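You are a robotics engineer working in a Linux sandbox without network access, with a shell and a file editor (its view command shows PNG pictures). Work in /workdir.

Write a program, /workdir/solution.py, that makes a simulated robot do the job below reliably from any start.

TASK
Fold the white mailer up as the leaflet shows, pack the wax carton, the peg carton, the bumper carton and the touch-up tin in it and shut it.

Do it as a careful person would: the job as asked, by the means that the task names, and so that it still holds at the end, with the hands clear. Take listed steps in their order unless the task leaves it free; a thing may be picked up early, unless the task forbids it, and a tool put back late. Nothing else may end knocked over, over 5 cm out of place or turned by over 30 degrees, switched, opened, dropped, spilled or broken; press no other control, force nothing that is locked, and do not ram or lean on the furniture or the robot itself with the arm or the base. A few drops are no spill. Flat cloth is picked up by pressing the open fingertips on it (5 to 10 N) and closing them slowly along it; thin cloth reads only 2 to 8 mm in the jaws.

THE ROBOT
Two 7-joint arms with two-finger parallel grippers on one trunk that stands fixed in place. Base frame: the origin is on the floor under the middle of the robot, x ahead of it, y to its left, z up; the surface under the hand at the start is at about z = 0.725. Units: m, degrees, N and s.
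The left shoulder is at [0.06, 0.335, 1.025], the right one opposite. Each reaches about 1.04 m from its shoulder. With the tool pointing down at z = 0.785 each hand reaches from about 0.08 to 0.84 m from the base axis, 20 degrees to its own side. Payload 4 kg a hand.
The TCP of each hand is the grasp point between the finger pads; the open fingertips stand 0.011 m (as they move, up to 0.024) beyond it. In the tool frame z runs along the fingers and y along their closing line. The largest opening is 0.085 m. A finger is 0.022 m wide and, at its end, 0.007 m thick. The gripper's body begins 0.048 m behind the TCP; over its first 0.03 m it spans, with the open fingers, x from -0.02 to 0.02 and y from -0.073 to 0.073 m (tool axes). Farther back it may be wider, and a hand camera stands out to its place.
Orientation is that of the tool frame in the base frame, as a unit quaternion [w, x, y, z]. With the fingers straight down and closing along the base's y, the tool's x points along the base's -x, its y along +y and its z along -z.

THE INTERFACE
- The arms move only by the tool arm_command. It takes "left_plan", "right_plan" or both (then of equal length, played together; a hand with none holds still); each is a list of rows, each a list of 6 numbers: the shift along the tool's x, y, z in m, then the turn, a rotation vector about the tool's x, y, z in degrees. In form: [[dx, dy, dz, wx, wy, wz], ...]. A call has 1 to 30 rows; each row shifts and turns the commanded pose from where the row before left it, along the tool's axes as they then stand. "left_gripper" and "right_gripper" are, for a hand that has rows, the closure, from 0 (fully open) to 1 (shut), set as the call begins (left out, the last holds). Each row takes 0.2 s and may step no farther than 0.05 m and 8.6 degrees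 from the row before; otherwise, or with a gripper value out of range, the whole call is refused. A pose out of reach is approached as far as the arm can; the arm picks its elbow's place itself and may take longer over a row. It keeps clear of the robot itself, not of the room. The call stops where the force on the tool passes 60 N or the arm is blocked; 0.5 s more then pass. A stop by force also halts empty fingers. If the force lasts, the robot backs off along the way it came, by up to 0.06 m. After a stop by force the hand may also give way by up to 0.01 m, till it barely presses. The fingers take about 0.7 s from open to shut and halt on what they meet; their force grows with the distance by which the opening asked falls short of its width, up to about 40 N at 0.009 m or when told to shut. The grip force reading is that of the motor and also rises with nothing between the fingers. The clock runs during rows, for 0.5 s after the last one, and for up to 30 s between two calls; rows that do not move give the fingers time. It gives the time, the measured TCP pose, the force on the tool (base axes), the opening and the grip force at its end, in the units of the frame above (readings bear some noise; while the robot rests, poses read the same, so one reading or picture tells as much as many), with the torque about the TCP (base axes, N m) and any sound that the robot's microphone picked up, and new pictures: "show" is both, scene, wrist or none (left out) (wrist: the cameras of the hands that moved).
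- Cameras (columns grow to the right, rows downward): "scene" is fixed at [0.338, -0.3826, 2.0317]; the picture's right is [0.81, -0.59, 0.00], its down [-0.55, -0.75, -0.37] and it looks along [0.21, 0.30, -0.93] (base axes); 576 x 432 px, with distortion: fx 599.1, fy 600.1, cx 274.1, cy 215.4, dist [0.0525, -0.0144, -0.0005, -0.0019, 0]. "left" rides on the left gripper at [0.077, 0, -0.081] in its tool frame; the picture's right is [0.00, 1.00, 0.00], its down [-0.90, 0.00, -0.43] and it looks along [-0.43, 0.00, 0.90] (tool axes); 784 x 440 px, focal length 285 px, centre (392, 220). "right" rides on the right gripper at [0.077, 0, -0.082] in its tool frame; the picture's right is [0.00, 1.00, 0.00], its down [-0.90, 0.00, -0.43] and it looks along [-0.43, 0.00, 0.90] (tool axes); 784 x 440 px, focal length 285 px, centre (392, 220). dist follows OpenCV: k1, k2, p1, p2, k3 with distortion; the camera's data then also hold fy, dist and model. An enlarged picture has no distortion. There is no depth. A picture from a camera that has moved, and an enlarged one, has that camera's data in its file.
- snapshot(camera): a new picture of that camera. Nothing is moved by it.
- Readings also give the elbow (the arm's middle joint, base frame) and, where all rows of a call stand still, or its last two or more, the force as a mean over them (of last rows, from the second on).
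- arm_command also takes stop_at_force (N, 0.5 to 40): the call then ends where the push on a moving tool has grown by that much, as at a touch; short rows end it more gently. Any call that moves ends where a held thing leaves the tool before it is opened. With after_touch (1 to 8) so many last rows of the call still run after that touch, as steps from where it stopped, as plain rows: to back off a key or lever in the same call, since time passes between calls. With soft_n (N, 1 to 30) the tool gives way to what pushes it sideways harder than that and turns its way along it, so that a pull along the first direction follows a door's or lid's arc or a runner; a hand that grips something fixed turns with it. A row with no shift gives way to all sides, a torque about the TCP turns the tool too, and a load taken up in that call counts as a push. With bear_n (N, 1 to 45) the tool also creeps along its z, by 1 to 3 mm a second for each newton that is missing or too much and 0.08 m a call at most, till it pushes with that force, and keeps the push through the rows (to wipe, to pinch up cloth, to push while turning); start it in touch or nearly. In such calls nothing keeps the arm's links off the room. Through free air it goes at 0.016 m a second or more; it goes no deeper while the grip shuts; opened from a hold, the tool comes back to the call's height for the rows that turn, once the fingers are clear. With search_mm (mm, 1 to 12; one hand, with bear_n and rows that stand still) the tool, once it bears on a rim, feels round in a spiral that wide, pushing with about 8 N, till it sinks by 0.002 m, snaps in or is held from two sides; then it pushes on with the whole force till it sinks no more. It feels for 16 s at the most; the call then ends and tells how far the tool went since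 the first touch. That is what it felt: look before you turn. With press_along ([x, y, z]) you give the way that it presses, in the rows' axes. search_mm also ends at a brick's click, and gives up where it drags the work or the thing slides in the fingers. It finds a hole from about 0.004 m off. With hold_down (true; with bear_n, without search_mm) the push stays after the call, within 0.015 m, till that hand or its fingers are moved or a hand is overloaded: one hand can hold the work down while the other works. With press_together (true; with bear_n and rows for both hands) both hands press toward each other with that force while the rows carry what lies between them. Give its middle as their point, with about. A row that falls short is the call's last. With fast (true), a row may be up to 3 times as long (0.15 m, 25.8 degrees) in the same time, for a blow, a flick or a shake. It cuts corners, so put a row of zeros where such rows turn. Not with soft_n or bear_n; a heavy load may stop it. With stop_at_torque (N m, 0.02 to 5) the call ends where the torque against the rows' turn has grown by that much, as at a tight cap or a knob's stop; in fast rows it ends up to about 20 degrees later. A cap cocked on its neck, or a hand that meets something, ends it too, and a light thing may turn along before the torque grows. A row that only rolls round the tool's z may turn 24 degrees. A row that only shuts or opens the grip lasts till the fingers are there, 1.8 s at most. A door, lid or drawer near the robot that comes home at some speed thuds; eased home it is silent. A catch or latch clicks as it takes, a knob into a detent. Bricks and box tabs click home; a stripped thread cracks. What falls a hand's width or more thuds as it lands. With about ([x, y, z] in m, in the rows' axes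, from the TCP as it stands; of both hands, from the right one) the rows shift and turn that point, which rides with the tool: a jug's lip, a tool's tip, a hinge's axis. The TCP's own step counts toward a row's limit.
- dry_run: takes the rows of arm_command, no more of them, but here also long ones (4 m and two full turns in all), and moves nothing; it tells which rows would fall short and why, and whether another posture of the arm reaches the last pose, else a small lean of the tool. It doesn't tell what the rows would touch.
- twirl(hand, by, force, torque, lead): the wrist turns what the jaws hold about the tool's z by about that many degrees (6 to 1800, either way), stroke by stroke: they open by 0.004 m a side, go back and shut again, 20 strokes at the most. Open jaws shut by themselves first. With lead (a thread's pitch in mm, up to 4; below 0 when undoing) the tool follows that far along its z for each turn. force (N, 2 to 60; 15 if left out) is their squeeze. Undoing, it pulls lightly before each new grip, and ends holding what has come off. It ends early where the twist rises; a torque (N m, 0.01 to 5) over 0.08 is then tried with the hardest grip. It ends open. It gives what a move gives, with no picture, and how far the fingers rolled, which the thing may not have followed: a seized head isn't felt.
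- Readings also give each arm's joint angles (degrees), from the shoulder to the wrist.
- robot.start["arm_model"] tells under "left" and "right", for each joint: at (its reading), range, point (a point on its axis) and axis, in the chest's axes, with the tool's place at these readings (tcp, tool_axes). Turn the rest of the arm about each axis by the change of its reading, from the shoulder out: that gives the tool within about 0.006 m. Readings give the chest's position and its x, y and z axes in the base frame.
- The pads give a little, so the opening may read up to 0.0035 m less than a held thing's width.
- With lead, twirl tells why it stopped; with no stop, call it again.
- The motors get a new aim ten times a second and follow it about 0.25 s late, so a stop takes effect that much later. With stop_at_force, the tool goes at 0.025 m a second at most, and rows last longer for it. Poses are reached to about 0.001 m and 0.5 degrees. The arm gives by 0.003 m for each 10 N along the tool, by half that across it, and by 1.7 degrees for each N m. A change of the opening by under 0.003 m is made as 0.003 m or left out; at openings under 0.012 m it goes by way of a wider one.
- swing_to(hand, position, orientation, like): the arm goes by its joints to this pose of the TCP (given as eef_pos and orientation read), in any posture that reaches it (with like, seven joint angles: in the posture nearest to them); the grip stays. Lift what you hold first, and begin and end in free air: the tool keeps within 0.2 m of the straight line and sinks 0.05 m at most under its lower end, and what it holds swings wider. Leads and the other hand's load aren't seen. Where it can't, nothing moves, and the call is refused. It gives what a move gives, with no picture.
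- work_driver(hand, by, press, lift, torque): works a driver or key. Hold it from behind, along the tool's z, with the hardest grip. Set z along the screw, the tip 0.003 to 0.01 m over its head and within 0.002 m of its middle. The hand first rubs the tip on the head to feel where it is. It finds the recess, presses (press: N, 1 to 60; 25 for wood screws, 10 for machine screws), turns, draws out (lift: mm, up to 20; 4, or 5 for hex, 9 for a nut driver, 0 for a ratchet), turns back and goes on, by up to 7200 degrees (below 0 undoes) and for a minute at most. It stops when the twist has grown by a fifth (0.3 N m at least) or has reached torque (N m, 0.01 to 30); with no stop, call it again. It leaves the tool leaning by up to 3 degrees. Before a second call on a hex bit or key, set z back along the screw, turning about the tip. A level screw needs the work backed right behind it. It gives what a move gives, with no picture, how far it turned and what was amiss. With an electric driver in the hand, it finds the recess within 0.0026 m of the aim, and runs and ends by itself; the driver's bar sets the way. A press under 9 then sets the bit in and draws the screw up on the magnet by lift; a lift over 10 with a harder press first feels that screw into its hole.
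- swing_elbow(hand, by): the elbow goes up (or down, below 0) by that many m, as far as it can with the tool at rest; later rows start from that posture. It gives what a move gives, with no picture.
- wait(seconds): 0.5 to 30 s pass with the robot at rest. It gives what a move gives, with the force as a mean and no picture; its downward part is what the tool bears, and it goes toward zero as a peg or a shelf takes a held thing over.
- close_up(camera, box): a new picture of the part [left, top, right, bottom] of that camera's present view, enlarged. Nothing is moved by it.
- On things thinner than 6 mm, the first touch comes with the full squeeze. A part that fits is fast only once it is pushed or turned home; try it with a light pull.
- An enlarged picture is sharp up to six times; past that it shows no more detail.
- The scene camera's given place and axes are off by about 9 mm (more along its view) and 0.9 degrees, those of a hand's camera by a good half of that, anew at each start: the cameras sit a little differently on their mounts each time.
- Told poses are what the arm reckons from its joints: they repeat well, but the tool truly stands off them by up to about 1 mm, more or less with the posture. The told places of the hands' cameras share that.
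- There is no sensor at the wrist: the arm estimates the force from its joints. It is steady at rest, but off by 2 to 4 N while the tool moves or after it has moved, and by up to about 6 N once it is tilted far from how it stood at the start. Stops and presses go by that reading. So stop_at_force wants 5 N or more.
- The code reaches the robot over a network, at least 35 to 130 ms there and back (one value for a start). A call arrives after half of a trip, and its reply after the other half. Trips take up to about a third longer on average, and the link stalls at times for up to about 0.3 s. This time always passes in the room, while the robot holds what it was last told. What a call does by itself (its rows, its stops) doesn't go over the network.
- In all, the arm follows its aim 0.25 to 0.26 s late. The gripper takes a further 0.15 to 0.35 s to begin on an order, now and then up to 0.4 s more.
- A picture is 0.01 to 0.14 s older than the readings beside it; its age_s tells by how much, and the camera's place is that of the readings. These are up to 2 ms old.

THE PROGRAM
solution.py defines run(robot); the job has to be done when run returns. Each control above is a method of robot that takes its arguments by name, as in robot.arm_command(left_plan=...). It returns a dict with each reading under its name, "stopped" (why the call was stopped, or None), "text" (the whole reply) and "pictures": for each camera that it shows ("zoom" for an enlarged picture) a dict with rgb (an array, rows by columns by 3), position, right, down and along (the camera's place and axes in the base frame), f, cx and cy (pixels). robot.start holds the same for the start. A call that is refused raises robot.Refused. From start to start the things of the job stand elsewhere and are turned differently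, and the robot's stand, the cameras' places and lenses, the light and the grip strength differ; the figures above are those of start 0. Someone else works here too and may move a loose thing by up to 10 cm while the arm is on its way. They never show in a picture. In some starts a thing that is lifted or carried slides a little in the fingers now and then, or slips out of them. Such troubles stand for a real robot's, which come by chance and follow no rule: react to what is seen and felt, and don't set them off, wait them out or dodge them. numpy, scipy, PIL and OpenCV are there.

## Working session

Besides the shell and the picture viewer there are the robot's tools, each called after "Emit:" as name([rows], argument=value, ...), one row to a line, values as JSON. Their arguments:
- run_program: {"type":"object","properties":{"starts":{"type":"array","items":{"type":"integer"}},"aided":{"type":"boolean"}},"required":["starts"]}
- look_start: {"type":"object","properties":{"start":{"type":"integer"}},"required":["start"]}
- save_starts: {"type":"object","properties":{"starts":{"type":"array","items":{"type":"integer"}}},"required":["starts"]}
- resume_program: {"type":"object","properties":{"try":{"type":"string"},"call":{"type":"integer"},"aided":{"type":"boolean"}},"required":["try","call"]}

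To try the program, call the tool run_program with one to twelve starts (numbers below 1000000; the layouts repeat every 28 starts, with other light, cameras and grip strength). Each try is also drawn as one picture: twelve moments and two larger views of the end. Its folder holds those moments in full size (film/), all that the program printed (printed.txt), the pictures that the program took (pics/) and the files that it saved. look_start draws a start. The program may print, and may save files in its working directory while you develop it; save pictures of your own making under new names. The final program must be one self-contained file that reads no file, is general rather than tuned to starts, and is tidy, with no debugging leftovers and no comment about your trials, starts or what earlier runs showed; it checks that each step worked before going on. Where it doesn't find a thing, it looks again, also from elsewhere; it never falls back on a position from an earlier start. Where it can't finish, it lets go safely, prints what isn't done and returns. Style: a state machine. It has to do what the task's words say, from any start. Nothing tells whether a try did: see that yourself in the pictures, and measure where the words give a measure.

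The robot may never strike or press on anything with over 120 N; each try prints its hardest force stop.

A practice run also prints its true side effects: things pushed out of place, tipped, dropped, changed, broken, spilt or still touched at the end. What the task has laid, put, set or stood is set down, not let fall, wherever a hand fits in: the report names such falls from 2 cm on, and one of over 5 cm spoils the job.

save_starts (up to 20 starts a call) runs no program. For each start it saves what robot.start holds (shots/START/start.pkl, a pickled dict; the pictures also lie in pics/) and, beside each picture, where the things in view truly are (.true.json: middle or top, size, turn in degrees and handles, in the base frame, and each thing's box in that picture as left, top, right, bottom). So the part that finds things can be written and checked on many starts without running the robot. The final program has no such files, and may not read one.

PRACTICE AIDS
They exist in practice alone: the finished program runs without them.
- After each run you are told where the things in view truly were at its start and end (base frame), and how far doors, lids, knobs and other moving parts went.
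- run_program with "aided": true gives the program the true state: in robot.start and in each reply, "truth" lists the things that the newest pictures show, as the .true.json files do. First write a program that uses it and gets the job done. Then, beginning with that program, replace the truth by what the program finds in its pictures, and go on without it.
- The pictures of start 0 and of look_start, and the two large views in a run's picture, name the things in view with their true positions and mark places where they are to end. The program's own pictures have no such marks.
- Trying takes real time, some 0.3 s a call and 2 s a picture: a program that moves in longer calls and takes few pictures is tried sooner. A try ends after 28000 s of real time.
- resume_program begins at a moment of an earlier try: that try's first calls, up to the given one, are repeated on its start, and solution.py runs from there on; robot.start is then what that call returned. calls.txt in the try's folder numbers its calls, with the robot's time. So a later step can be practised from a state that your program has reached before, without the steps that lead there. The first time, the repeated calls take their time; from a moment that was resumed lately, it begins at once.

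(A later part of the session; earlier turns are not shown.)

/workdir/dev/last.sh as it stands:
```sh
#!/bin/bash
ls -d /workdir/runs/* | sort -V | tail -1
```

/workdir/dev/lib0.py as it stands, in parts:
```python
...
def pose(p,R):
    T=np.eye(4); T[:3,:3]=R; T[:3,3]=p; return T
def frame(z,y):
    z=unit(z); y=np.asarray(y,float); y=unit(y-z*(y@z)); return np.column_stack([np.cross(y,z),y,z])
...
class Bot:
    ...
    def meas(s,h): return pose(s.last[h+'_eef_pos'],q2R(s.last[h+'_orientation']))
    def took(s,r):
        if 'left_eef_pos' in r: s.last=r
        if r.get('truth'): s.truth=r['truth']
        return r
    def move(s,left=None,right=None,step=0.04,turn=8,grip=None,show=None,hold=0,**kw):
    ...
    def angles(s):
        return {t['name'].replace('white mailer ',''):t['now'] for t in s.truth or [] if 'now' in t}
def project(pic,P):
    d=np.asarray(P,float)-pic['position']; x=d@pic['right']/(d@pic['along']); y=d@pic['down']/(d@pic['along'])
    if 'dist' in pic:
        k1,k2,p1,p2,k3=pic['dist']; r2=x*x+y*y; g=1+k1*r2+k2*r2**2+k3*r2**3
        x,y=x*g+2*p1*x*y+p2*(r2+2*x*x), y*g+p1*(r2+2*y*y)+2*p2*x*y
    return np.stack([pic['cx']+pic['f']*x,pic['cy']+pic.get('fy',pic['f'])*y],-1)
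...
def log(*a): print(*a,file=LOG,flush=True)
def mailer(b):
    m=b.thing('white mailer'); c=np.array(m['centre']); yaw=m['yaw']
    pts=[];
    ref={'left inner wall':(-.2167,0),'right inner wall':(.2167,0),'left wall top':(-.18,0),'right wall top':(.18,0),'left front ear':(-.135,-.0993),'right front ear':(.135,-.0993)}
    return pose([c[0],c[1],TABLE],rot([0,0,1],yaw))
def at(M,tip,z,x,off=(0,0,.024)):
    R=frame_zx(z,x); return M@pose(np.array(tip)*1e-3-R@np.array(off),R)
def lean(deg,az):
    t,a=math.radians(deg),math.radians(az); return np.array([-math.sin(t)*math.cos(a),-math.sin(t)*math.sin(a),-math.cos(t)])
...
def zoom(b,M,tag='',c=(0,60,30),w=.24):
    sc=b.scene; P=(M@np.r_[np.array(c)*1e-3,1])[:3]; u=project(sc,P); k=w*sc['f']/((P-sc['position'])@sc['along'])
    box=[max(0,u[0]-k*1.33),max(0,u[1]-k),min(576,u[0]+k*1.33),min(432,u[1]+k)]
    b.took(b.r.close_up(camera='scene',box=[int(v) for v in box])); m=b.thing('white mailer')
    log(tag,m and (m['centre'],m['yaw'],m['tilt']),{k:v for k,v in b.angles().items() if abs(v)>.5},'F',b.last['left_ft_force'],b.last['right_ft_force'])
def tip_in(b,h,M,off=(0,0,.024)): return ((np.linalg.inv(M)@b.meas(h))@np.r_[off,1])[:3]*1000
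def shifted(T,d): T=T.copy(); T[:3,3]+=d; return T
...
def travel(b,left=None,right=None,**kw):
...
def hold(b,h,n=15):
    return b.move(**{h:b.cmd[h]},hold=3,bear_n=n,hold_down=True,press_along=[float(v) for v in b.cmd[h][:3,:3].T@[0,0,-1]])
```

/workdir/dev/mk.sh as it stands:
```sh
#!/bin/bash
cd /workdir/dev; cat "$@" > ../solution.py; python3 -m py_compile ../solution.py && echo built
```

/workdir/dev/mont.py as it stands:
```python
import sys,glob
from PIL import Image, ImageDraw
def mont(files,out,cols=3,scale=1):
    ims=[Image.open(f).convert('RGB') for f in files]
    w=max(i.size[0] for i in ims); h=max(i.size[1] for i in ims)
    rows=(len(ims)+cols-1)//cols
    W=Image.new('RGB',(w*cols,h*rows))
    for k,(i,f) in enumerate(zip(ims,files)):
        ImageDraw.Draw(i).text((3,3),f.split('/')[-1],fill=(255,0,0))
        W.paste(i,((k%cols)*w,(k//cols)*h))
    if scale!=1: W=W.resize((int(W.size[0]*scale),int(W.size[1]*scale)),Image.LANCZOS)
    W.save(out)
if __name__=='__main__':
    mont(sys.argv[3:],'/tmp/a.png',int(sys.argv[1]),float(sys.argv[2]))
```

```bash
cd /workdir; d=$(dev/last.sh); cat $d/log.txt; python3 dev/mont.py 3 1 $d/pics/*zoom.png
```

```text
R hold [19.6881 70.4413  2.1657] [-6.0, -3.5, 19.1] 0.0856
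L0 [ -39.5991 -140.4571    0.1781] [1.7164 0.4404 0.3   ] [ 3.4674 -6.7251 20.8   ]
pushed -135 [ -40.0146 -135.1867    0.7562] [0.2069 0.1929 1.6   ] [ 3.4674 -6.7251 20.7   ]
pushed -134 [ -39.8078 -134.9938    1.2562] [-0.1279 -0.796   0.6   ] [ 3.4674 -6.7251 20.8   ]
pushed -133 [ -39.8497 -134.8877    0.8132] [ 0.5019 -2.8192 -1.    ] [ 3.371  -6.6217 20.5   ]
pushed -132 [ -40.1391 -134.5774    0.6132] [ 0.6983 -2.9262  0.5   ] [ 3.0991 -5.8117 20.5   ]
0 ([0.572, -0.053, 0.726], -88.0, 0) {} F [-2.9, -0.8, 0.5] [-5.7, -3.3, 20.5]
6 [ -40.0835 -132.0344    7.6781] [-0.7135 -0.3753 -0.7   ] [ 3.1026 -5.7118 20.5   ]
6 ([0.572, -0.053, 0.726], -88.0, 0) {'front wall': 1.1} F [-0.4, 0.7, -0.7] [-5.6, -3.3, 20.5]
20 [ -39.4791 -129.0537   23.7781] [1.9407 1.133  0.6   ] [ 3.0026 -5.7083 20.5   ]
20 ([0.572, -0.053, 0.726], -88.0, 0) {'front wall': 1.1} F [1.2, -1.9, 0.6] [-5.6, -3.2, 20.5]
60 [ -39.5057 -101.183    51.7562] [-0.6333  1.9233  1.2   ] [ 3.0026 -5.7083 20.6   ]
60 ([0.572, -0.053, 0.726], -88.0, 0) {'front wall': 1.1} F [1.9, 0.7, 1.2] [-5.6, -3.2, 20.6]
rel [ -39.5124 -150.0653   31.3781] [-0.961   1.1342  0.3   ] [ 3.0061 -5.6083 20.5   ]
rel60 ([0.572, -0.053, 0.726], -88.0, 0) {'front wall': 1.1} F [1.1, 1.0, 0.3] [-5.5, -3.2, 20.5]
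```

```bash
cd /workdir/dev; cat > e3.py <<'EOF'
def run(robot):
    b=Bot(robot); M=mailer(b); b.scene=robot.start['pictures']['scene']
    D=[0,0,-1]
    R=lambda z: at(M,[20,70,z],lean(35,0),[-1,0,0],off=(-.011,0,.011))
    off=(.011,0,.0236)
    L=lambda y,z,zz=D: at(M,[-40,y,z],zz,[0,1,0],off=off)
    travel(b,left=L(-140,200),right=R(200),grip={'left':1,'right':0})
    b.move(left=L(-140,4),right=R(6),hold=2)
    r=hold(b,'right',25); log('R hold',tip_in(b,'right',M,(-.011,0,.011)),r['right_ft_force'],r['right_grip_width'])
    z0=-1
    def rep(t): log(t,tip_in(b,'left',M,off),M[:3,:3].T@b.last['left_ft_force'],M[:3,:3].T@b.last['right_ft_force'])
    def wz(t):
        b.took(robot.close_up(camera='left',box=[300,190,484,330])); log('    ',t,b.angles().get('front wall'))
    b.move(left=L(-140,z0),hold=1); rep('L0')
    for y in (-135,-133,-131,-129,-127):
        b.move(left=L(y,z0),step=.002,hold=2); rep(f'pushed {y}')
    wz('0')
    for z in (1,3,5,8,12,18):
        b.move(left=L(-127+z*z/136,z),step=.002,hold=2); rep(f'lift {z}'); wz(z)
EOF
./mk.sh lib0.py e3.py
```

```text
built
```

Emit:
run_program(starts=[23], aided=true)

```text
start 23: the program ran to its end; ended at 27 s after 22 calls; force stops 0; side effects: kit box is still touched; kit box back is still touched; picture: runs/013_start23/film.png
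truly, at the start (base frame, m): white mailer middle [0.572, -0.053, 0.726], turned -88.0 degrees; wax carton middle [0.752, 0.289, 0.733], turned -166.0 degrees; white mailer inside top [0.576, -0.053, 0.728], turned -88.0 degrees; peg carton middle [0.716, 0.172, 0.735], turned 169.0 degrees; bumper carton middle [0.694, -0.319, 0.734], turned 143.0 degrees; touch-up tin middle [0.863, -0.296, 0.737], turned 59.0 degrees; white mailer left inner wall middle [0.563, 0.164, 0.726], turned to 0.0 degrees (shut 90.0, open 0.0); white mailer left wall top middle [0.565, 0.127, 0.726], turned to 0.0 degrees (shut 90.0, open 0.0); white mailer left outer wall middle [0.566, 0.089, 0.726], turned to 0.0 degrees (shut 90.0, open 0.0); white mailer left front ear middle [0.467, 0.078, 0.726], turned to -0.0 degrees (shut 90.0, open 0.0); white mailer left back ear middle [0.665, 0.086, 0.726], turned to 0.0 degrees (shut 90.0, open 0.0); white mailer front wall middle [0.471, -0.057, 0.726], turned to 0.0 degrees (shut 90.0, open 0.0); white mailer right front ear middle [0.478, -0.192, 0.726], turned to -0.0 degrees (shut 90.0, open 0.0); white mailer right inner wall middle [0.58, -0.269, 0.726], turned to 0.0 degrees (shut 90.0, open 0.0); white mailer right wall top middle [0.579, -0.233, 0.726], turned to 0.0 degrees (shut 90.0, open 0.0); white mailer right outer wall middle [0.577, -0.195, 0.726], turned to 0.0 degrees (shut 90.0, open 0.0)
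truly, at the end (base frame, m): white mailer middle [0.574, -0.052, 0.726], turned -88.0 degrees; wax carton middle [0.752, 0.289, 0.733], turned -166.0 degrees; white mailer inside top [0.578, -0.052, 0.728], turned -88.0 degrees; peg carton middle [0.716, 0.172, 0.735], turned 169.0 degrees; bumper carton middle [0.694, -0.319, 0.734], turned 143.0 degrees; touch-up tin middle [0.863, -0.296, 0.737], turned 59.0 degrees; white mailer back wall middle [0.675, -0.049, 0.726], turned to -0.0 degrees (shut 90.0, open 0.0); white mailer front wall middle [0.474, -0.055, 0.726], turned to -0.0 degrees (shut 90.0, open 0.0); white mailer left front ear middle [0.471, 0.08, 0.727], turned to 0.0 degrees (shut 90.0, open 0.0); white mailer right back ear middle [0.678, -0.184, 0.727], turned to 0.0 degrees (shut 90.0, open 0.0); white mailer lid middle [0.774, -0.046, 0.726], turned to 0.0 degrees (shut 90.0, open 0.0); white mailer right outer wall middle [0.579, -0.195, 0.727], turned to 0.0 degrees (shut 90.0, open 0.0); white mailer left back ear middle [0.669, 0.086, 0.727], turned to 0.0 degrees (shut 90.0, open 0.0); white mailer right lid wing middle [0.779, -0.168, 0.727], turned to 0.0 degrees (shut 90.0, open 0.0); white mailer left outer wall middle [0.57, 0.09, 0.726], turned to 0.0 degrees (shut 90.0, open 0.0); white mailer right wall top middle [0.58, -0.232, 0.727], turned to -0.0 degrees (shut 90.0, open 0.0)
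truly, parts that move: white mailer left inner wall turns from 90 (shut) to 0 (open) degrees: 0 at the start, 0 to 0 on the way, 0 at the end; white mailer left wall top turns from 90 (shut) to 0 (open) degrees: 0 at the start, 0 to 0 on the way, 0 at the end; white mailer left outer wall turns from 90 (shut) to 0 (open) degrees: 0 at the start, 0 to 0 on the way, 0 at the end; white mailer left front ear turns from 90 (shut) to 0 (open) degrees: -0 at the start, -0 to -0 on the way, 0 at the end; white mailer left back ear turns from 90 (shut) to 0 (open) degrees: 0 at the start, 0 to 0 on the way, 0 at the end; white mailer front wall turns from 90 (shut) to 0 (open) degrees: 0 at the start, 0 to 8.1 on the way, -0 at the end; white mailer right front ear turns from 90 (shut) to 0 (open) degrees: -0 at the start, -0 to -0 on the way, -0 at the end; white mailer right inner wall turns from 90 (shut) to 0 (open) degrees: 0 at the start, 0 to 0 on the way, 0 at the end
```

```bash
cd /workdir; d=$(dev/last.sh); cat $d/log.txt; python3 dev/mont.py 3 .6 $(ls $d/pics/*zoom.png | tail -6)
```

```text
R hold [19.7915 70.5378  1.8657] [-7.7, -4.4, 23.9] 0.0856
L0 [ -39.5956 -140.3572   -0.3219] [3.0052 0.0952 2.3   ] [ 4.4075 -8.459  25.6   ]
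pushed -135 [ -40.0277 -135.5392   -0.0219] [ 0.9889 -0.3347  2.2   ] [ 4.3145 -8.2556 25.4   ]
pushed -133 [ -40.005  -134.9342   -0.0656] [-1.383  -2.3532  2.2   ] [ 4.3145 -8.2556 25.4   ]
pushed -131 [ -40.2137 -134.474    -0.0868] [-0.6079 -3.0807  2.9   ] [ 4.1565 -7.0494 24.9   ]
pushed -129 [ -40.4444 -134.0138   -0.3079] [-1.1844 -5.2619  5.3   ] [ 3.9741 -6.5427 24.8   ]
pushed -127 [ -40.6173 -133.2547   -0.3294] [-0.5581 -7.385   6.2   ] [ 1.8313 -4.8669 24.3   ]
     0 0.0
lift 1 [ -41.0005 -132.7885   -0.2507] [-0.5371 -6.7854  2.7   ] [ 1.7697 -3.7641 24.4   ]
     1 0.0
lift 3 [ -40.7411 -132.5982    1.1498] [ 0.3798 -6.3171  1.3   ] [ 1.8697 -3.7675 24.4   ]
     3 1.0
lift 5 [ -41.1243 -132.1321    2.8286] [-0.6882 -5.3793 -1.    ] [ 1.8766 -3.5677 24.4   ]
     5 2.6
lift 8 [ -41.2233 -132.0811    6.3498] [-2.2209 -3.4246 -0.2   ] [ 1.7732 -3.6641 24.3   ]
     8 5.5
lift 12 [ -41.2998 -131.4255    9.3286] [-3.0902 -5.3954 -1.4   ] [ 1.8836 -3.3678 24.2   ]
     12 8.1
lift 18 [ -39.5578 -124.9491   18.8781] [ 1.7548  1.5397 -0.4   ] [ 1.4908 -3.154  24.1   ]
     18 -0.0
```

View /tmp/a.png

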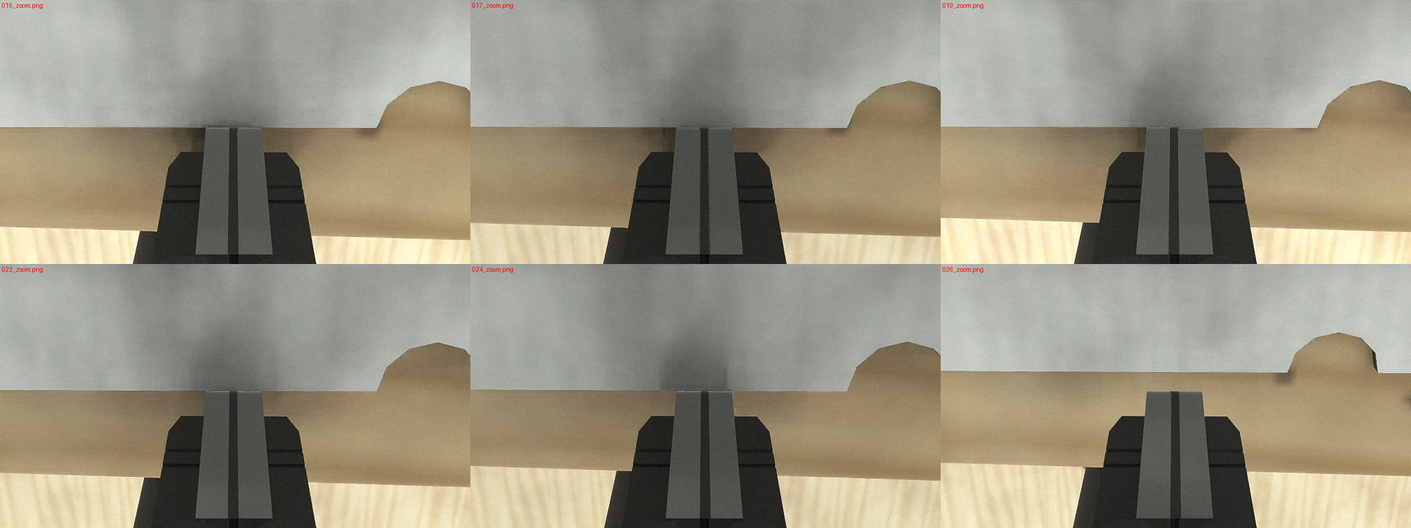

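```bash
cd /workdir/dev; cat > e4.py <<'EOF'
def run(robot):
    b=Bot(robot); M=mailer(b); b.scene=robot.start['pictures']['scene']
    R=lambda z: at(M,[10,70,z],lean(40,0),[-1,0,0],off=(-.011,0,.011))
    travel(b,left=at(M,[-40,-150,200],[0,0,-1],[0,1,0]),right=R(200),grip={'left':1,'right':0})
    b.move(right=R(6),hold=2)
    r=hold(b,'right',35)
    for name,x,off,tilt,depth in [('x0',[0,1,0],(.011,0,.0236),0,7),('x0',[0,1,0],(.011,0,.0236),0,12),('xfw',[0,1,0],(.011,0,.0236),-8,9),('y0',[1,0,0],(0,-.0068,.0236),0,9),('ybk',[1,0,0],(0,-.0068,.0236),5,9),('yfw',[1,0,0],(0,-.0068,.0236),-8,9)]:
        L=lambda y,z: at(M,[-40,y,z],lean(tilt,-90),x,off=off)
        travel(b,left=L(-150,60)); b.move(left=L(-141,3),hold=1)
        z0=-1+max(0,math.sin(math.radians(tilt))*13.5)
        b.move(left=L(-141,z0),hold=1)
        b.move(left=L(-135+depth,z0),step=.003,hold=1)
        p0=tip_in(b,'left',M,off); ye=p0[1]; out=[]
        for z in (2,4,6,8,10,12,14,16,19,22,26,30):
            b.move(left=L(-135+depth+68.4-math.sqrt(68.4**2-z*z),z+z0),step=.002)
            p=tip_in(b,'left',M,off); f=M[:3,:3].T@b.last['left_ft_force']; lag=(np.linalg.inv(M)@(b.cmd['left']-b.meas('left'))@np.r_[off,1])[:3]*1000
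            out.append(f'z{p[2]:.1f} lag{lag[1]:.1f},{lag[2]:.1f} F{f[1]:.0f},{f[2]:.0f}')
            if abs(lag[1])<1: break
        log(name,depth,p0.round(1),' | '.join(out)); zoom(b,M,'   ')
        b.move(left=shifted(b.cmd['left'],M[:3,:3]@[0,-.03,0]),step=.01); zoom(b,M,'   released')
        if b.angles().get('front wall',0)>2: break
EOF
./mk.sh lib0.py e4.py
```

```text
built
```

Emit:
run_program(starts=[23], aided=true)

```text
start 23: the program ran to its end; ended at 102 s after 91 calls; force stops 0; side effects: kit box is still touched; kit box back is still touched; picture: runs/014_start23/film.png
truly, at the start (base frame, m): white mailer middle [0.572, -0.053, 0.726], turned -88.0 degrees; wax carton middle [0.752, 0.289, 0.733], turned -166.0 degrees; white mailer inside top [0.576, -0.053, 0.728], turned -88.0 degrees; peg carton middle [0.716, 0.172, 0.735], turned 169.0 degrees; bumper carton middle [0.694, -0.319, 0.734], turned 143.0 degrees; touch-up tin middle [0.863, -0.296, 0.737], turned 59.0 degrees; white mailer left inner wall middle [0.563, 0.164, 0.726], turned to 0.0 degrees (shut 90.0, open 0.0); white mailer left wall top middle [0.565, 0.127, 0.726], turned to 0.0 degrees (shut 90.0, open 0.0); white mailer left outer wall middle [0.566, 0.089, 0.726], turned to 0.0 degrees (shut 90.0, open 0.0); white mailer left front ear middle [0.467, 0.078, 0.726], turned to -0.0 degrees (shut 90.0, open 0.0); white mailer left back ear middle [0.665, 0.086, 0.726], turned to 0.0 degrees (shut 90.0, open 0.0); white mailer front wall middle [0.471, -0.057, 0.726], turned to 0.0 degrees (shut 90.0, open 0.0); white mailer right front ear middle [0.478, -0.192, 0.726], turned to -0.0 degrees (shut 90.0, open 0.0); white mailer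 right inner wall middle [0.58, -0.269, 0.726], turned to 0.0 degrees (shut 90.0, open 0.0); white mailer right wall top middle [0.579, -0.233, 0.726], turned to 0.0 degrees (shut 90.0, open 0.0); white mailer right outer wall middle [0.577, -0.195, 0.726], turned to 0.0 degrees (shut 90.0, open 0.0)
truly, at the end (base frame, m): white mailer middle [0.577, -0.051, 0.726], turned -89.0 degrees; wax carton middle [0.752, 0.289, 0.733], turned -166.0 degrees; white mailer inside top [0.581, -0.051, 0.728], turned -89.0 degrees; peg carton middle [0.716, 0.172, 0.735], turned 169.0 degrees; bumper carton middle [0.694, -0.319, 0.734], turned 143.0 degrees; touch-up tin middle [0.863, -0.296, 0.737], turned 59.0 degrees; white mailer back wall middle [0.677, -0.049, 0.726], turned to -0.0 degrees (shut 90.0, open 0.0); white mailer front wall middle [0.476, -0.054, 0.726], turned to -0.0 degrees (shut 90.0, open 0.0); white mailer left front ear middle [0.474, 0.081, 0.726], turned to -0.0 degrees (shut 90.0, open 0.0); white mailer lid middle [0.776, -0.046, 0.726], turned to 0.0 degrees (shut 90.0, open 0.0); white mailer right back ear middle [0.679, -0.184, 0.727], turned to 0.0 degrees (shut 90.0, open 0.0); white mailer left back ear middle [0.673, 0.086, 0.727], turned to 0.0 degrees (shut 90.0, open 0.0); white mailer right outer wall middle [0.58, -0.194, 0.727], turned to 0.0 degrees (shut 90.0, open 0.0); white mailer left outer wall middle [0.573, 0.091, 0.726], turned to 0.0 degrees (shut 90.0, open 0.0); white mailer right lid wing middle [0.78, -0.169, 0.727], turned to 0.0 degrees (shut 90.0, open 0.0); white mailer left lid wing middle [0.774, 0.076, 0.727], turned to 0.1 degrees (shut 90.0, open 0.0)
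truly, parts that move: white mailer left inner wall turns from 90 (shut) to 0 (open) degrees: 0 at the start, 0 to 0 on the way, 0 at the end; white mailer left wall top turns from 90 (shut) to 0 (open) degrees: 0 at the start, 0 to 0 on the way, 0 at the end; white mailer left outer wall turns from 90 (shut) to 0 (open) degrees: 0 at the start, 0 to 0 on the way, 0 at the end; white mailer left front ear turns from 90 (shut) to 0 (open) degrees: -0 at the start, -0 to -0 on the way, -0 at the end; white mailer left back ear turns from 90 (shut) to 0 (open) degrees: 0 at the start, 0 to 0 on the way, 0 at the end; white mailer front wall turns from 90 (shut) to 0 (open) degrees: 0 at the start, 0 to 14.4 on the way, -0 at the end; white mailer right front ear turns from 90 (shut) to 0 (open) degrees: -0 at the start, -0 to -0 on the way, -0 at the end; white mailer right inner wall turns from 90 (shut) to 0 (open) degrees: 0 at the start, 0 to 0 on the way, 0 at the end
```

```bash
cd /workdir; d=$(dev/last.sh); cat $d/log.txt
```

```text
x0 7 [ -39.3 -134.2    0. ] z-0.2 lag5.6,1.2 F-6,2 | z0.3 lag4.8,2.7 F-4,-1 | z2.1 lag4.8,2.9 F-5,-0 | z3.9 lag4.9,3.1 F-3,0 | z6.2 lag5.0,2.8 F-3,0 | z8.0 lag5.1,3.0 F-3,-0 | z10.0 lag5.3,3.0 F-5,-0 | z15.6 lag-0.2,-0.6 F-0,-1
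    ([0.574, -0.052, 0.726], -88.0, 0) {} F [-0.1, 0.7, -0.8] [-6.3, -3.5, 33.3]
   released ([0.574, -0.052, 0.726], -88.0, 0) {} F [2.2, -1.5, 0.1] [-6.1, -3.3, 33.2]
x0 12 [ -39.3 -131.5   -0.4] z-0.1 lag7.8,1.1 F-9,4 | z0.4 lag7.8,2.6 F-8,1 | z2.1 lag7.8,2.9 F-8,1 | z4.5 lag7.9,2.5 F-9,-0 | z6.0 lag8.0,3.0 F-9,-2 | z7.7 lag8.1,3.3 F-9,-1 | z9.4 lag7.9,3.6 F-9,-1 | z11.8 lag7.8,3.2 F-11,-4 | z13.8 lag7.9,4.2 F-8,-1 | z16.8 lag8.2,4.2 F-8,-2 | z25.3 lag-0.1,-0.3 F0,-0
    ([0.576, -0.051, 0.726], -89.0, 0) {} F [0.3, -1.4, -0.1] [-4.5, -3.1, 34.1]
   released ([0.576, -0.051, 0.726], -89.0, 0) {} F [1.3, 0.2, 2.0] [-4.1, -3.2, 34.1]
xfw 9 [ -39.9 -130.    -0.2] z-0.1 lag4.0,1.1 F-5,-1 | z1.2 lag3.8,1.8 F-5,-2 | z3.0 lag4.0,2.0 F-3,-2 | z4.8 lag4.0,2.2 F-7,-2 | z6.4 lag4.2,2.6 F-5,-1 | z8.2 lag4.3,2.8 F-3,0 | z10.8 lag4.3,2.2 F-3,-1 | z15.3 lag-0.5,-0.3 F-0,-1
    ([0.576, -0.051, 0.726], -89.0, 0) {} F [0.1, -3.1, -0.6] [-4.4, -3.0, 34.3]
   released ([0.576, -0.051, 0.726], -89.0, 0) {} F [1.2, 0.5, 0.7] [-4.4, -3.0, 34.4]
y0 9 [ -39.  -128.6   -0.2] z-0.1 lag2.5,1.1 F-1,-1 | z1.8 lag2.7,1.2 F-3,0 | z3.8 lag2.5,1.2 F-2,1 | z4.9 lag2.6,2.1 F-1,0 | z6.9 lag3.1,2.1 F-1,-1 | z10.6 lag-0.0,0.4 F1,-1
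    ([0.577, -0.051, 0.726], -89.0, 0) {} F [1.4, 0.3, -1.3] [-4.3, -3.0, 34.2]
   released ([0.577, -0.051, 0.726], -89.0, 0) {} F [0.2, 0.1, 0.1] [-4.4, -3.0, 34.2]
ybk 9 [ -39.7 -128.4    0.7] z0.7 lag2.2,1.4 F-2,2 | z2.4 lag2.2,1.7 F-2,0 | z3.9 lag2.6,2.2 F-2,1 | z6.2 lag2.3,1.9 F-3,-1 | z8.1 lag2.4,2.0 F-3,-3 | z12.5 lag0.0,-0.3 F2,1
    ([0.577, -0.051, 0.726], -89.0, 0) {} F [1.8, 0.2, 0.9] [-4.4, -2.8, 34.2]
   released ([0.577, -0.051, 0.726], -89.0, 0) {} F [0.4, 0.8, 3.1] [-4.4, -2.9, 34.3]
yfw 9 [ -39.2 -128.8   -0.8] z-0.6 lag2.9,1.6 F-3,-1 | z1.8 lag2.6,1.2 F-4,2 | z3.3 lag2.8,1.7 F-4,0 | z5.1 lag2.8,1.9 F-4,1 | z6.6 lag2.9,2.4 F-2,-0 | z8.2 lag3.1,2.8 F-4,-1 | z12.9 lag-0.6,0.1 F1,2
    ([0.577, -0.051, 0.726], -89.0, 0) {} F [1.3, -0.2, 1.8] [-4.2, -3.0, 34.1]
   released ([0.577, -0.051, 0.726], -89.0, 0) {} F [1.7, 1.2, -0.6] [-4.3, -2.8, 34.0]
```

```bash
cd /workdir/dev; cat > e5.py <<'EOF'
def run(robot):
    b=Bot(robot); M=mailer(b); b.scene=robot.start['pictures']['scene']
    R=lambda z: at(M,[10,85,z],lean(40,0),[-1,0,0],off=(-.011,0,.011))
    W=.043; S=W/2+.0035; tz=.0212
    def P(A,B,tilt=0,Xc=-45):
        # A, B: (Y,z) of the leading tip corners of the two fingers
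        dy,dz=(B[0]-A[0])*1e-3,(B[1]-A[1])*1e-3
        y=np.array([math.sqrt(4*S*S-dy*dy-dz*dz),dy,dz])
        Rm=frame(np.cross(np.cross(y,lean(tilt,-90)),y),y)
        mid=np.array([Xc,(A[0]+B[0])/2,(A[1]+B[1])/2])*1e-3
        return M@pose(mid-Rm@[.011,0,tz],Rm)
    def rep(t):
        lag=(np.linalg.inv(M)@(b.cmd['left']-b.meas('left'))@[.011,0,tz,1])[:3]*1000
        zoom(b,M,f"{t} lag {lag.round(1)} F {(M[:3,:3].T@b.last['left_ft_force']).round(1)}",w=.17,c=(0,-30,30))
    travel(b,left=P((-150,200),(-150,200)),right=R(200),grip={'left':.5,'right':0})
    b.move(left=P((-142,4),(-148,5)),right=R(6),hold=2)
    r=hold(b,'right',30)
    b.move(left=P((-142,-1),(-148,1)),hold=1)
    b.move(left=P((-127,-1),(-140,1)),step=.004,hold=1); rep('push')
    b.move(left=P((-126.5,11),(-139,1.5)),step=.003,turn=3); rep('A up')
    b.move(left=[P((-126.5,11),(-127,1.5)),P((-138,11),(-126,1.5))],step=.003,turn=3); rep('B in')
    def edge(t,tilt,d=7,s=9):
        t=math.radians(t); f=math.radians(tilt)
        return (-66.6-(68.4-d)*math.cos(t)-1.5*math.sin(t)+s*math.sin(f),1.5+68.4*math.sin(t)-1.5*math.cos(t)-s*math.cos(f)+2)
    def face(t,r=52):
        t=math.radians(t); return (-66.6-r*math.cos(t)-1.5*math.sin(t),1.5+r*math.sin(t)-1.5*math.cos(t))
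    e=edge(13,8); b.move(left=P((e[0]-10,e[1]),e,8),step=.003,turn=3)
    e=edge(16,12); b.move(left=P(e,e,12),step=.003,turn=3); rep('16')
    b.move(left=[P(edge(t,f,d),edge(t,f,d),f) for t,f,d in ((20,20,6),(25,28,5),(30,35,4),(35,35,4),(40,35,4),(45,35,4))],step=.004,turn=4); rep('45')
    e=edge(5,10,-10); b.move(left=[P(edge(t,f,0),edge(t,f,0),f) for t,f in ((35,35),(25,30),(15,12))]+[P((-150,6),(-150,6),10)],step=.01); rep('rel 45')
    for top in (90,120,145):
        t0=b.angles().get('front wall',0)
        if t0<12: break
        z=max(1,min(face(t0)[1]-8,40)); b.move(left=P((-150,z),(-150,z),0))
        b.move(left=[P(edge(t,f,3),edge(t,f,3),f) for t,f in [(t,min(35,(t-10)*2)) for t in range(int(t0),56,5)]]+[P(face(t),face(t),f) for t,f in [(t,np.interp(t,[60,120],[35,0])) for t in range(max(60,int(t0)),top+1,5)]],hold=2); rep(f'{top}')
        b.move(left=[P(face(t),face(t),f) for t,f in [(t,np.interp(t,[60,120],[35,0])) for t in range(top,59,-10)]]+[P((-150,35),(-150,35),25)],hold=2); rep(f'rel {top}')
    robot.wait(seconds=20); rep('waited')
EOF
./mk.sh lib0.py e5.py
```

```text
built
```

Emit:
run_program(starts=[23], aided=true)

```text
start 23: the program ran to its end; ended at 76 s after 34 calls; force stops 0; side effects: kit box is still touched; kit box back is still touched; picture: runs/015_start23/film.png
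truly, at the start (base frame, m): white mailer middle [0.572, -0.053, 0.726], turned -88.0 degrees; wax carton middle [0.752, 0.289, 0.733], turned -166.0 degrees; white mailer inside top [0.576, -0.053, 0.728], turned -88.0 degrees; peg carton middle [0.716, 0.172, 0.735], turned 169.0 degrees; bumper carton middle [0.694, -0.319, 0.734], turned 143.0 degrees; touch-up tin middle [0.863, -0.296, 0.737], turned 59.0 degrees; white mailer left inner wall middle [0.563, 0.164, 0.726], turned to 0.0 degrees (shut 90.0, open 0.0); white mailer left wall top middle [0.565, 0.127, 0.726], turned to 0.0 degrees (shut 90.0, open 0.0); white mailer left outer wall middle [0.566, 0.089, 0.726], turned to 0.0 degrees (shut 90.0, open 0.0); white mailer left front ear middle [0.467, 0.078, 0.726], turned to -0.0 degrees (shut 90.0, open 0.0); white mailer left back ear middle [0.665, 0.086, 0.726], turned to 0.0 degrees (shut 90.0, open 0.0); white mailer front wall middle [0.471, -0.057, 0.726], turned to 0.0 degrees (shut 90.0, open 0.0); white mailer right front ear middle [0.478, -0.192, 0.726], turned to -0.0 degrees (shut 90.0, open 0.0); white mailer right inner wall middle [0.58, -0.269, 0.726], turned to 0.0 degrees (shut 90.0, open 0.0); white mailer right wall top middle [0.579, -0.233, 0.726], turned to 0.0 degrees (shut 90.0, open 0.0); white mailer right outer wall middle [0.577, -0.195, 0.726], turned to 0.0 degrees (shut 90.0, open 0.0)
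truly, at the end (base frame, m): white mailer middle [0.576, -0.052, 0.726], turned -88.0 degrees; wax carton middle [0.752, 0.289, 0.733], turned -166.0 degrees; white mailer inside top [0.58, -0.052, 0.728], turned -88.0 degrees; peg carton middle [0.716, 0.172, 0.735], turned 169.0 degrees; bumper carton middle [0.694, -0.319, 0.734], turned 143.0 degrees; touch-up tin middle [0.863, -0.296, 0.737], turned 59.0 degrees; white mailer back wall middle [0.677, -0.049, 0.726], turned to -0.0 degrees (shut 90.0, open 0.0); white mailer front wall middle [0.499, -0.054, 0.759], turned to 71.6 degrees (shut 90.0, open 0.0); white mailer lid middle [0.776, -0.046, 0.726], turned to 0.0 degrees (shut 90.0, open 0.0); white mailer right back ear middle [0.679, -0.184, 0.727], turned to 0.0 degrees (shut 90.0, open 0.0); white mailer left front ear middle [0.495, 0.081, 0.757], turned to -1.0 degrees (shut 90.0, open 0.0); white mailer left back ear middle [0.672, 0.086, 0.727], turned to 0.0 degrees (shut 90.0, open 0.0); white mailer right outer wall middle [0.58, -0.194, 0.727], turned to 0.0 degrees (shut 90.0, open 0.0); white mailer right lid wing middle [0.78, -0.169, 0.727], turned to 0.0 degrees (shut 90.0, open 0.0); white mailer left outer wall middle [0.572, 0.091, 0.727], turned to 0.0 degrees (shut 90.0, open 0.0); white mailer left lid wing middle [0.773, 0.076, 0.727], turned to 0.1 degrees (shut 90.0, open 0.0)
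truly, parts that move: white mailer left inner wall turns from 90 (shut) to 0 (open) degrees: 0 at the start, 0 to 0 on the way, 0 at the end; white mailer left wall top turns from 90 (shut) to 0 (open) degrees: 0 at the start, 0 to 0 on the way, -0 at the end; white mailer left outer wall turns from 90 (shut) to 0 (open) degrees: 0 at the start, 0 to 0.5 on the way, 0 at the end; white mailer left front ear turns from 90 (shut) to 0 (open) degrees: -0 at the start, -4.6 to -0 on the way, -1 at the end; white mailer left back ear turns from 90 (shut) to 0 (open) degrees: 0 at the start, 0 to 0 on the way, 0 at the end; white mailer front wall turns from 90 (shut) to 0 (open) degrees: 0 at the start, 0 to 137.2 on the way, 71.6 at the end; white mailer right front ear turns from 90 (shut) to 0 (open) degrees: -0 at the start, -0 to -0 on the way, -0 at the end; white mailer right inner wall turns from 90 (shut) to 0 (open) degrees: 0 at the start, 0 to 0 on the way, 0 at the end
```

```bash
cd /workdir; d=$(dev/last.sh); cat $d/log.txt;  python3 dev/mont.py 4 .7 $(ls $d/pics/*zoom.png | tail -12)
```

```text
push lag [ 0.9  6.5 -1.2] F [-5.3 -8.2  5.6] ([0.573, -0.053, 0.726], -88.0, 0) {} F [-8.4, 5.0, 5.6] [-6.4, -3.4, 27.3]
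A up lag [0.8 4.3 0.8] F [-0.7 -6.   3.7] ([0.575, -0.052, 0.727], -88.0, 0) {'front wall': 7.1} F [-6.0, 0.5, 3.7] [-5.6, -2.3, 28.9]
B in lag [-0.9  5.4  1. ] F [ 0.9 -5.6 -0.8] ([0.575, -0.052, 0.726], -88.0, 0) {'front wall': 6.8} F [-5.6, -1.1, -0.8] [-5.2, -2.2, 28.8]
16 lag [0.2 4.2 2.9] F [ 0.2 -5.3 -2.1] ([0.575, -0.052, 0.727], -88.0, 1) {'back wall': 0.6, 'front wall': 11.5} F [-5.3, -0.4, -2.1] [-4.8, -2.2, 29.4]
45 lag [0.6 2.6 1.8] F [-2.4 -6.5 -1.3] ([0.576, -0.052, 0.728], -88.0, 1) {'back wall': 1.1, 'front wall': 39.6, 'right outer wall': 0.6} F [-6.6, 2.2, -1.3] [-6.0, -1.9, 29.6]
rel 45 lag [0.6 0.6 0.1] F [-0.1  0.8  1.4] ([0.576, -0.052, 0.726], -88.0, 0) {'front wall': 16.5} F [0.8, 0.1, 1.4] [-5.3, -1.8, 28.7]
90 lag [-0.8  1.5  0. ] F [-1.1 -4.7  0.6] ([0.576, -0.052, 0.726], -88.0, 0) {'front wall': 83.3} F [-4.7, 0.9, 0.6] [-5.0, -1.7, 28.8]
rel 90 lag [-0.  -0.2 -0.7] F [-1.3 -0.6  0.5] ([0.576, -0.052, 0.726], -88.0, 0) {'front wall': 41.3} F [-0.6, 1.3, 0.5] [-4.9, -1.7, 28.8]
120 lag [-0.3  0.8 -1.9] F [ 1.5 -1.6  4.5] ([0.576, -0.052, 0.726], -88.0, 0) {'front wall': 113.9} F [-1.5, -1.6, 4.5] [-5.2, -1.7, 28.5]
rel 120 lag [-0.1  0.4 -0.4] F [-1.2 -1.7  0.9] ([0.576, -0.052, 0.726], -88.0, 0) {'front wall': 58.5} F [-1.7, 1.1, 0.9] [-4.9, -1.5, 28.8]
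145 lag [-0.9  1.  -4.6] F [ 0.2 -2.4  8. ] ([0.576, -0.052, 0.726], -88.0, 0) {'front wall': 137.2, 'left front ear': -4.6} F [-2.4, -0.3, 8.0] [-4.8, -1.4, 28.5]
rel 145 lag [-0.   0.2 -0.3] F [-1.6 -1.4  1.1] ([0.576, -0.052, 0.726], -88.0, 0) {'front wall': 71.6, 'left front ear': -1.0} F [-1.5, 1.5, 1.1] [-4.8, -1.5, 28.9]
waited lag [-0.   0.2 -0.3] F [-1.6 -1.4  1.1] ([0.576, -0.052, 0.726], -88.0, 0) {'front wall': 71.6, 'left front ear': -1.0} F [-1.5, 1.5, 1.1] [-4.8, -1.5, 28.9]
```

```bash
cd /workdir; d=$(dev/last.sh); python3 dev/mont.py 3 .9 $(ls $d/pics/*zoom.png | sed -n '5p;11p;12p')
```

```text
(no output)
```

View /tmp/a.png

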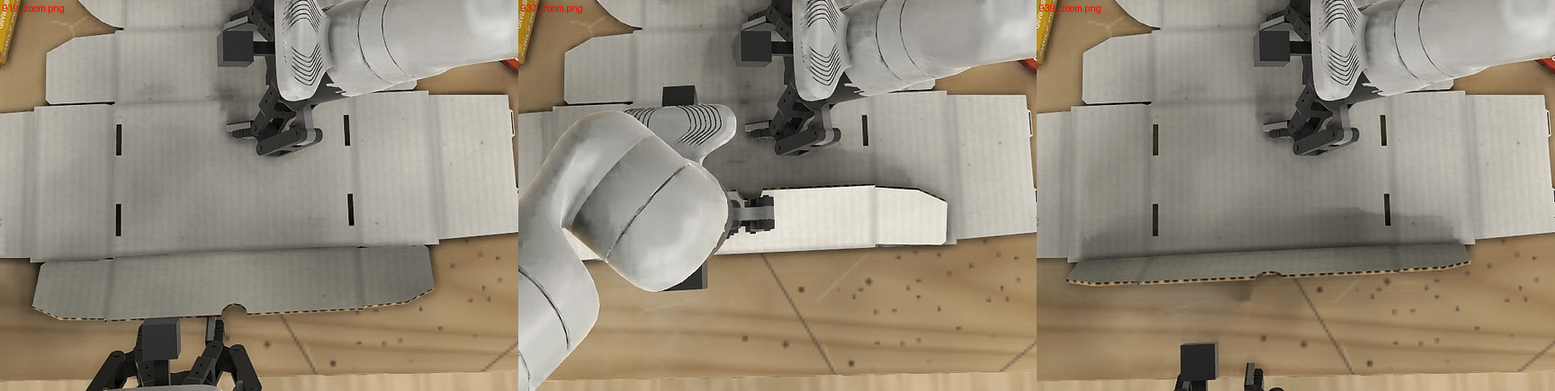

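```bash
cd /workdir/dev; cat > t3.py <<'EOF'
from lib0 import *
import pickle
s=260
xs=np.arange(1.2,.25,-1/s); ys=np.arange(.6,-.6,-1/s); Y,X=np.meshgrid(ys,xs); P=np.stack([X,Y,0*X+.725],-1)
tiles=[]
for k in range(28):
    p=pickle.load(open(f'../shots/{k}/start.pkl','rb'))['pictures']['scene']
    u=project(p,P).astype(np.float32); im=cv2.remap(p['rgb'],u[...,0]-.5,u[...,1]-.5,cv2.INTER_AREA)
    for x in (.4,.5,.9,1.0): im[int((1.2-x)*s),::4]=(255,0,0)
    im[::4,int(.6*s)]=(255,0,0); cv2.putText(im,str(k),(3,15),0,.5,(0,0,255),2); tiles.append(im)
tiles+=[tiles[0]*0]*2
cv2.imwrite('/tmp/a.png',np.vstack([np.hstack(tiles[i:i+6]) for i in range(0,30,6)])[...,::-1])
EOF
python3 t3.py
```

```text
(no output)
```

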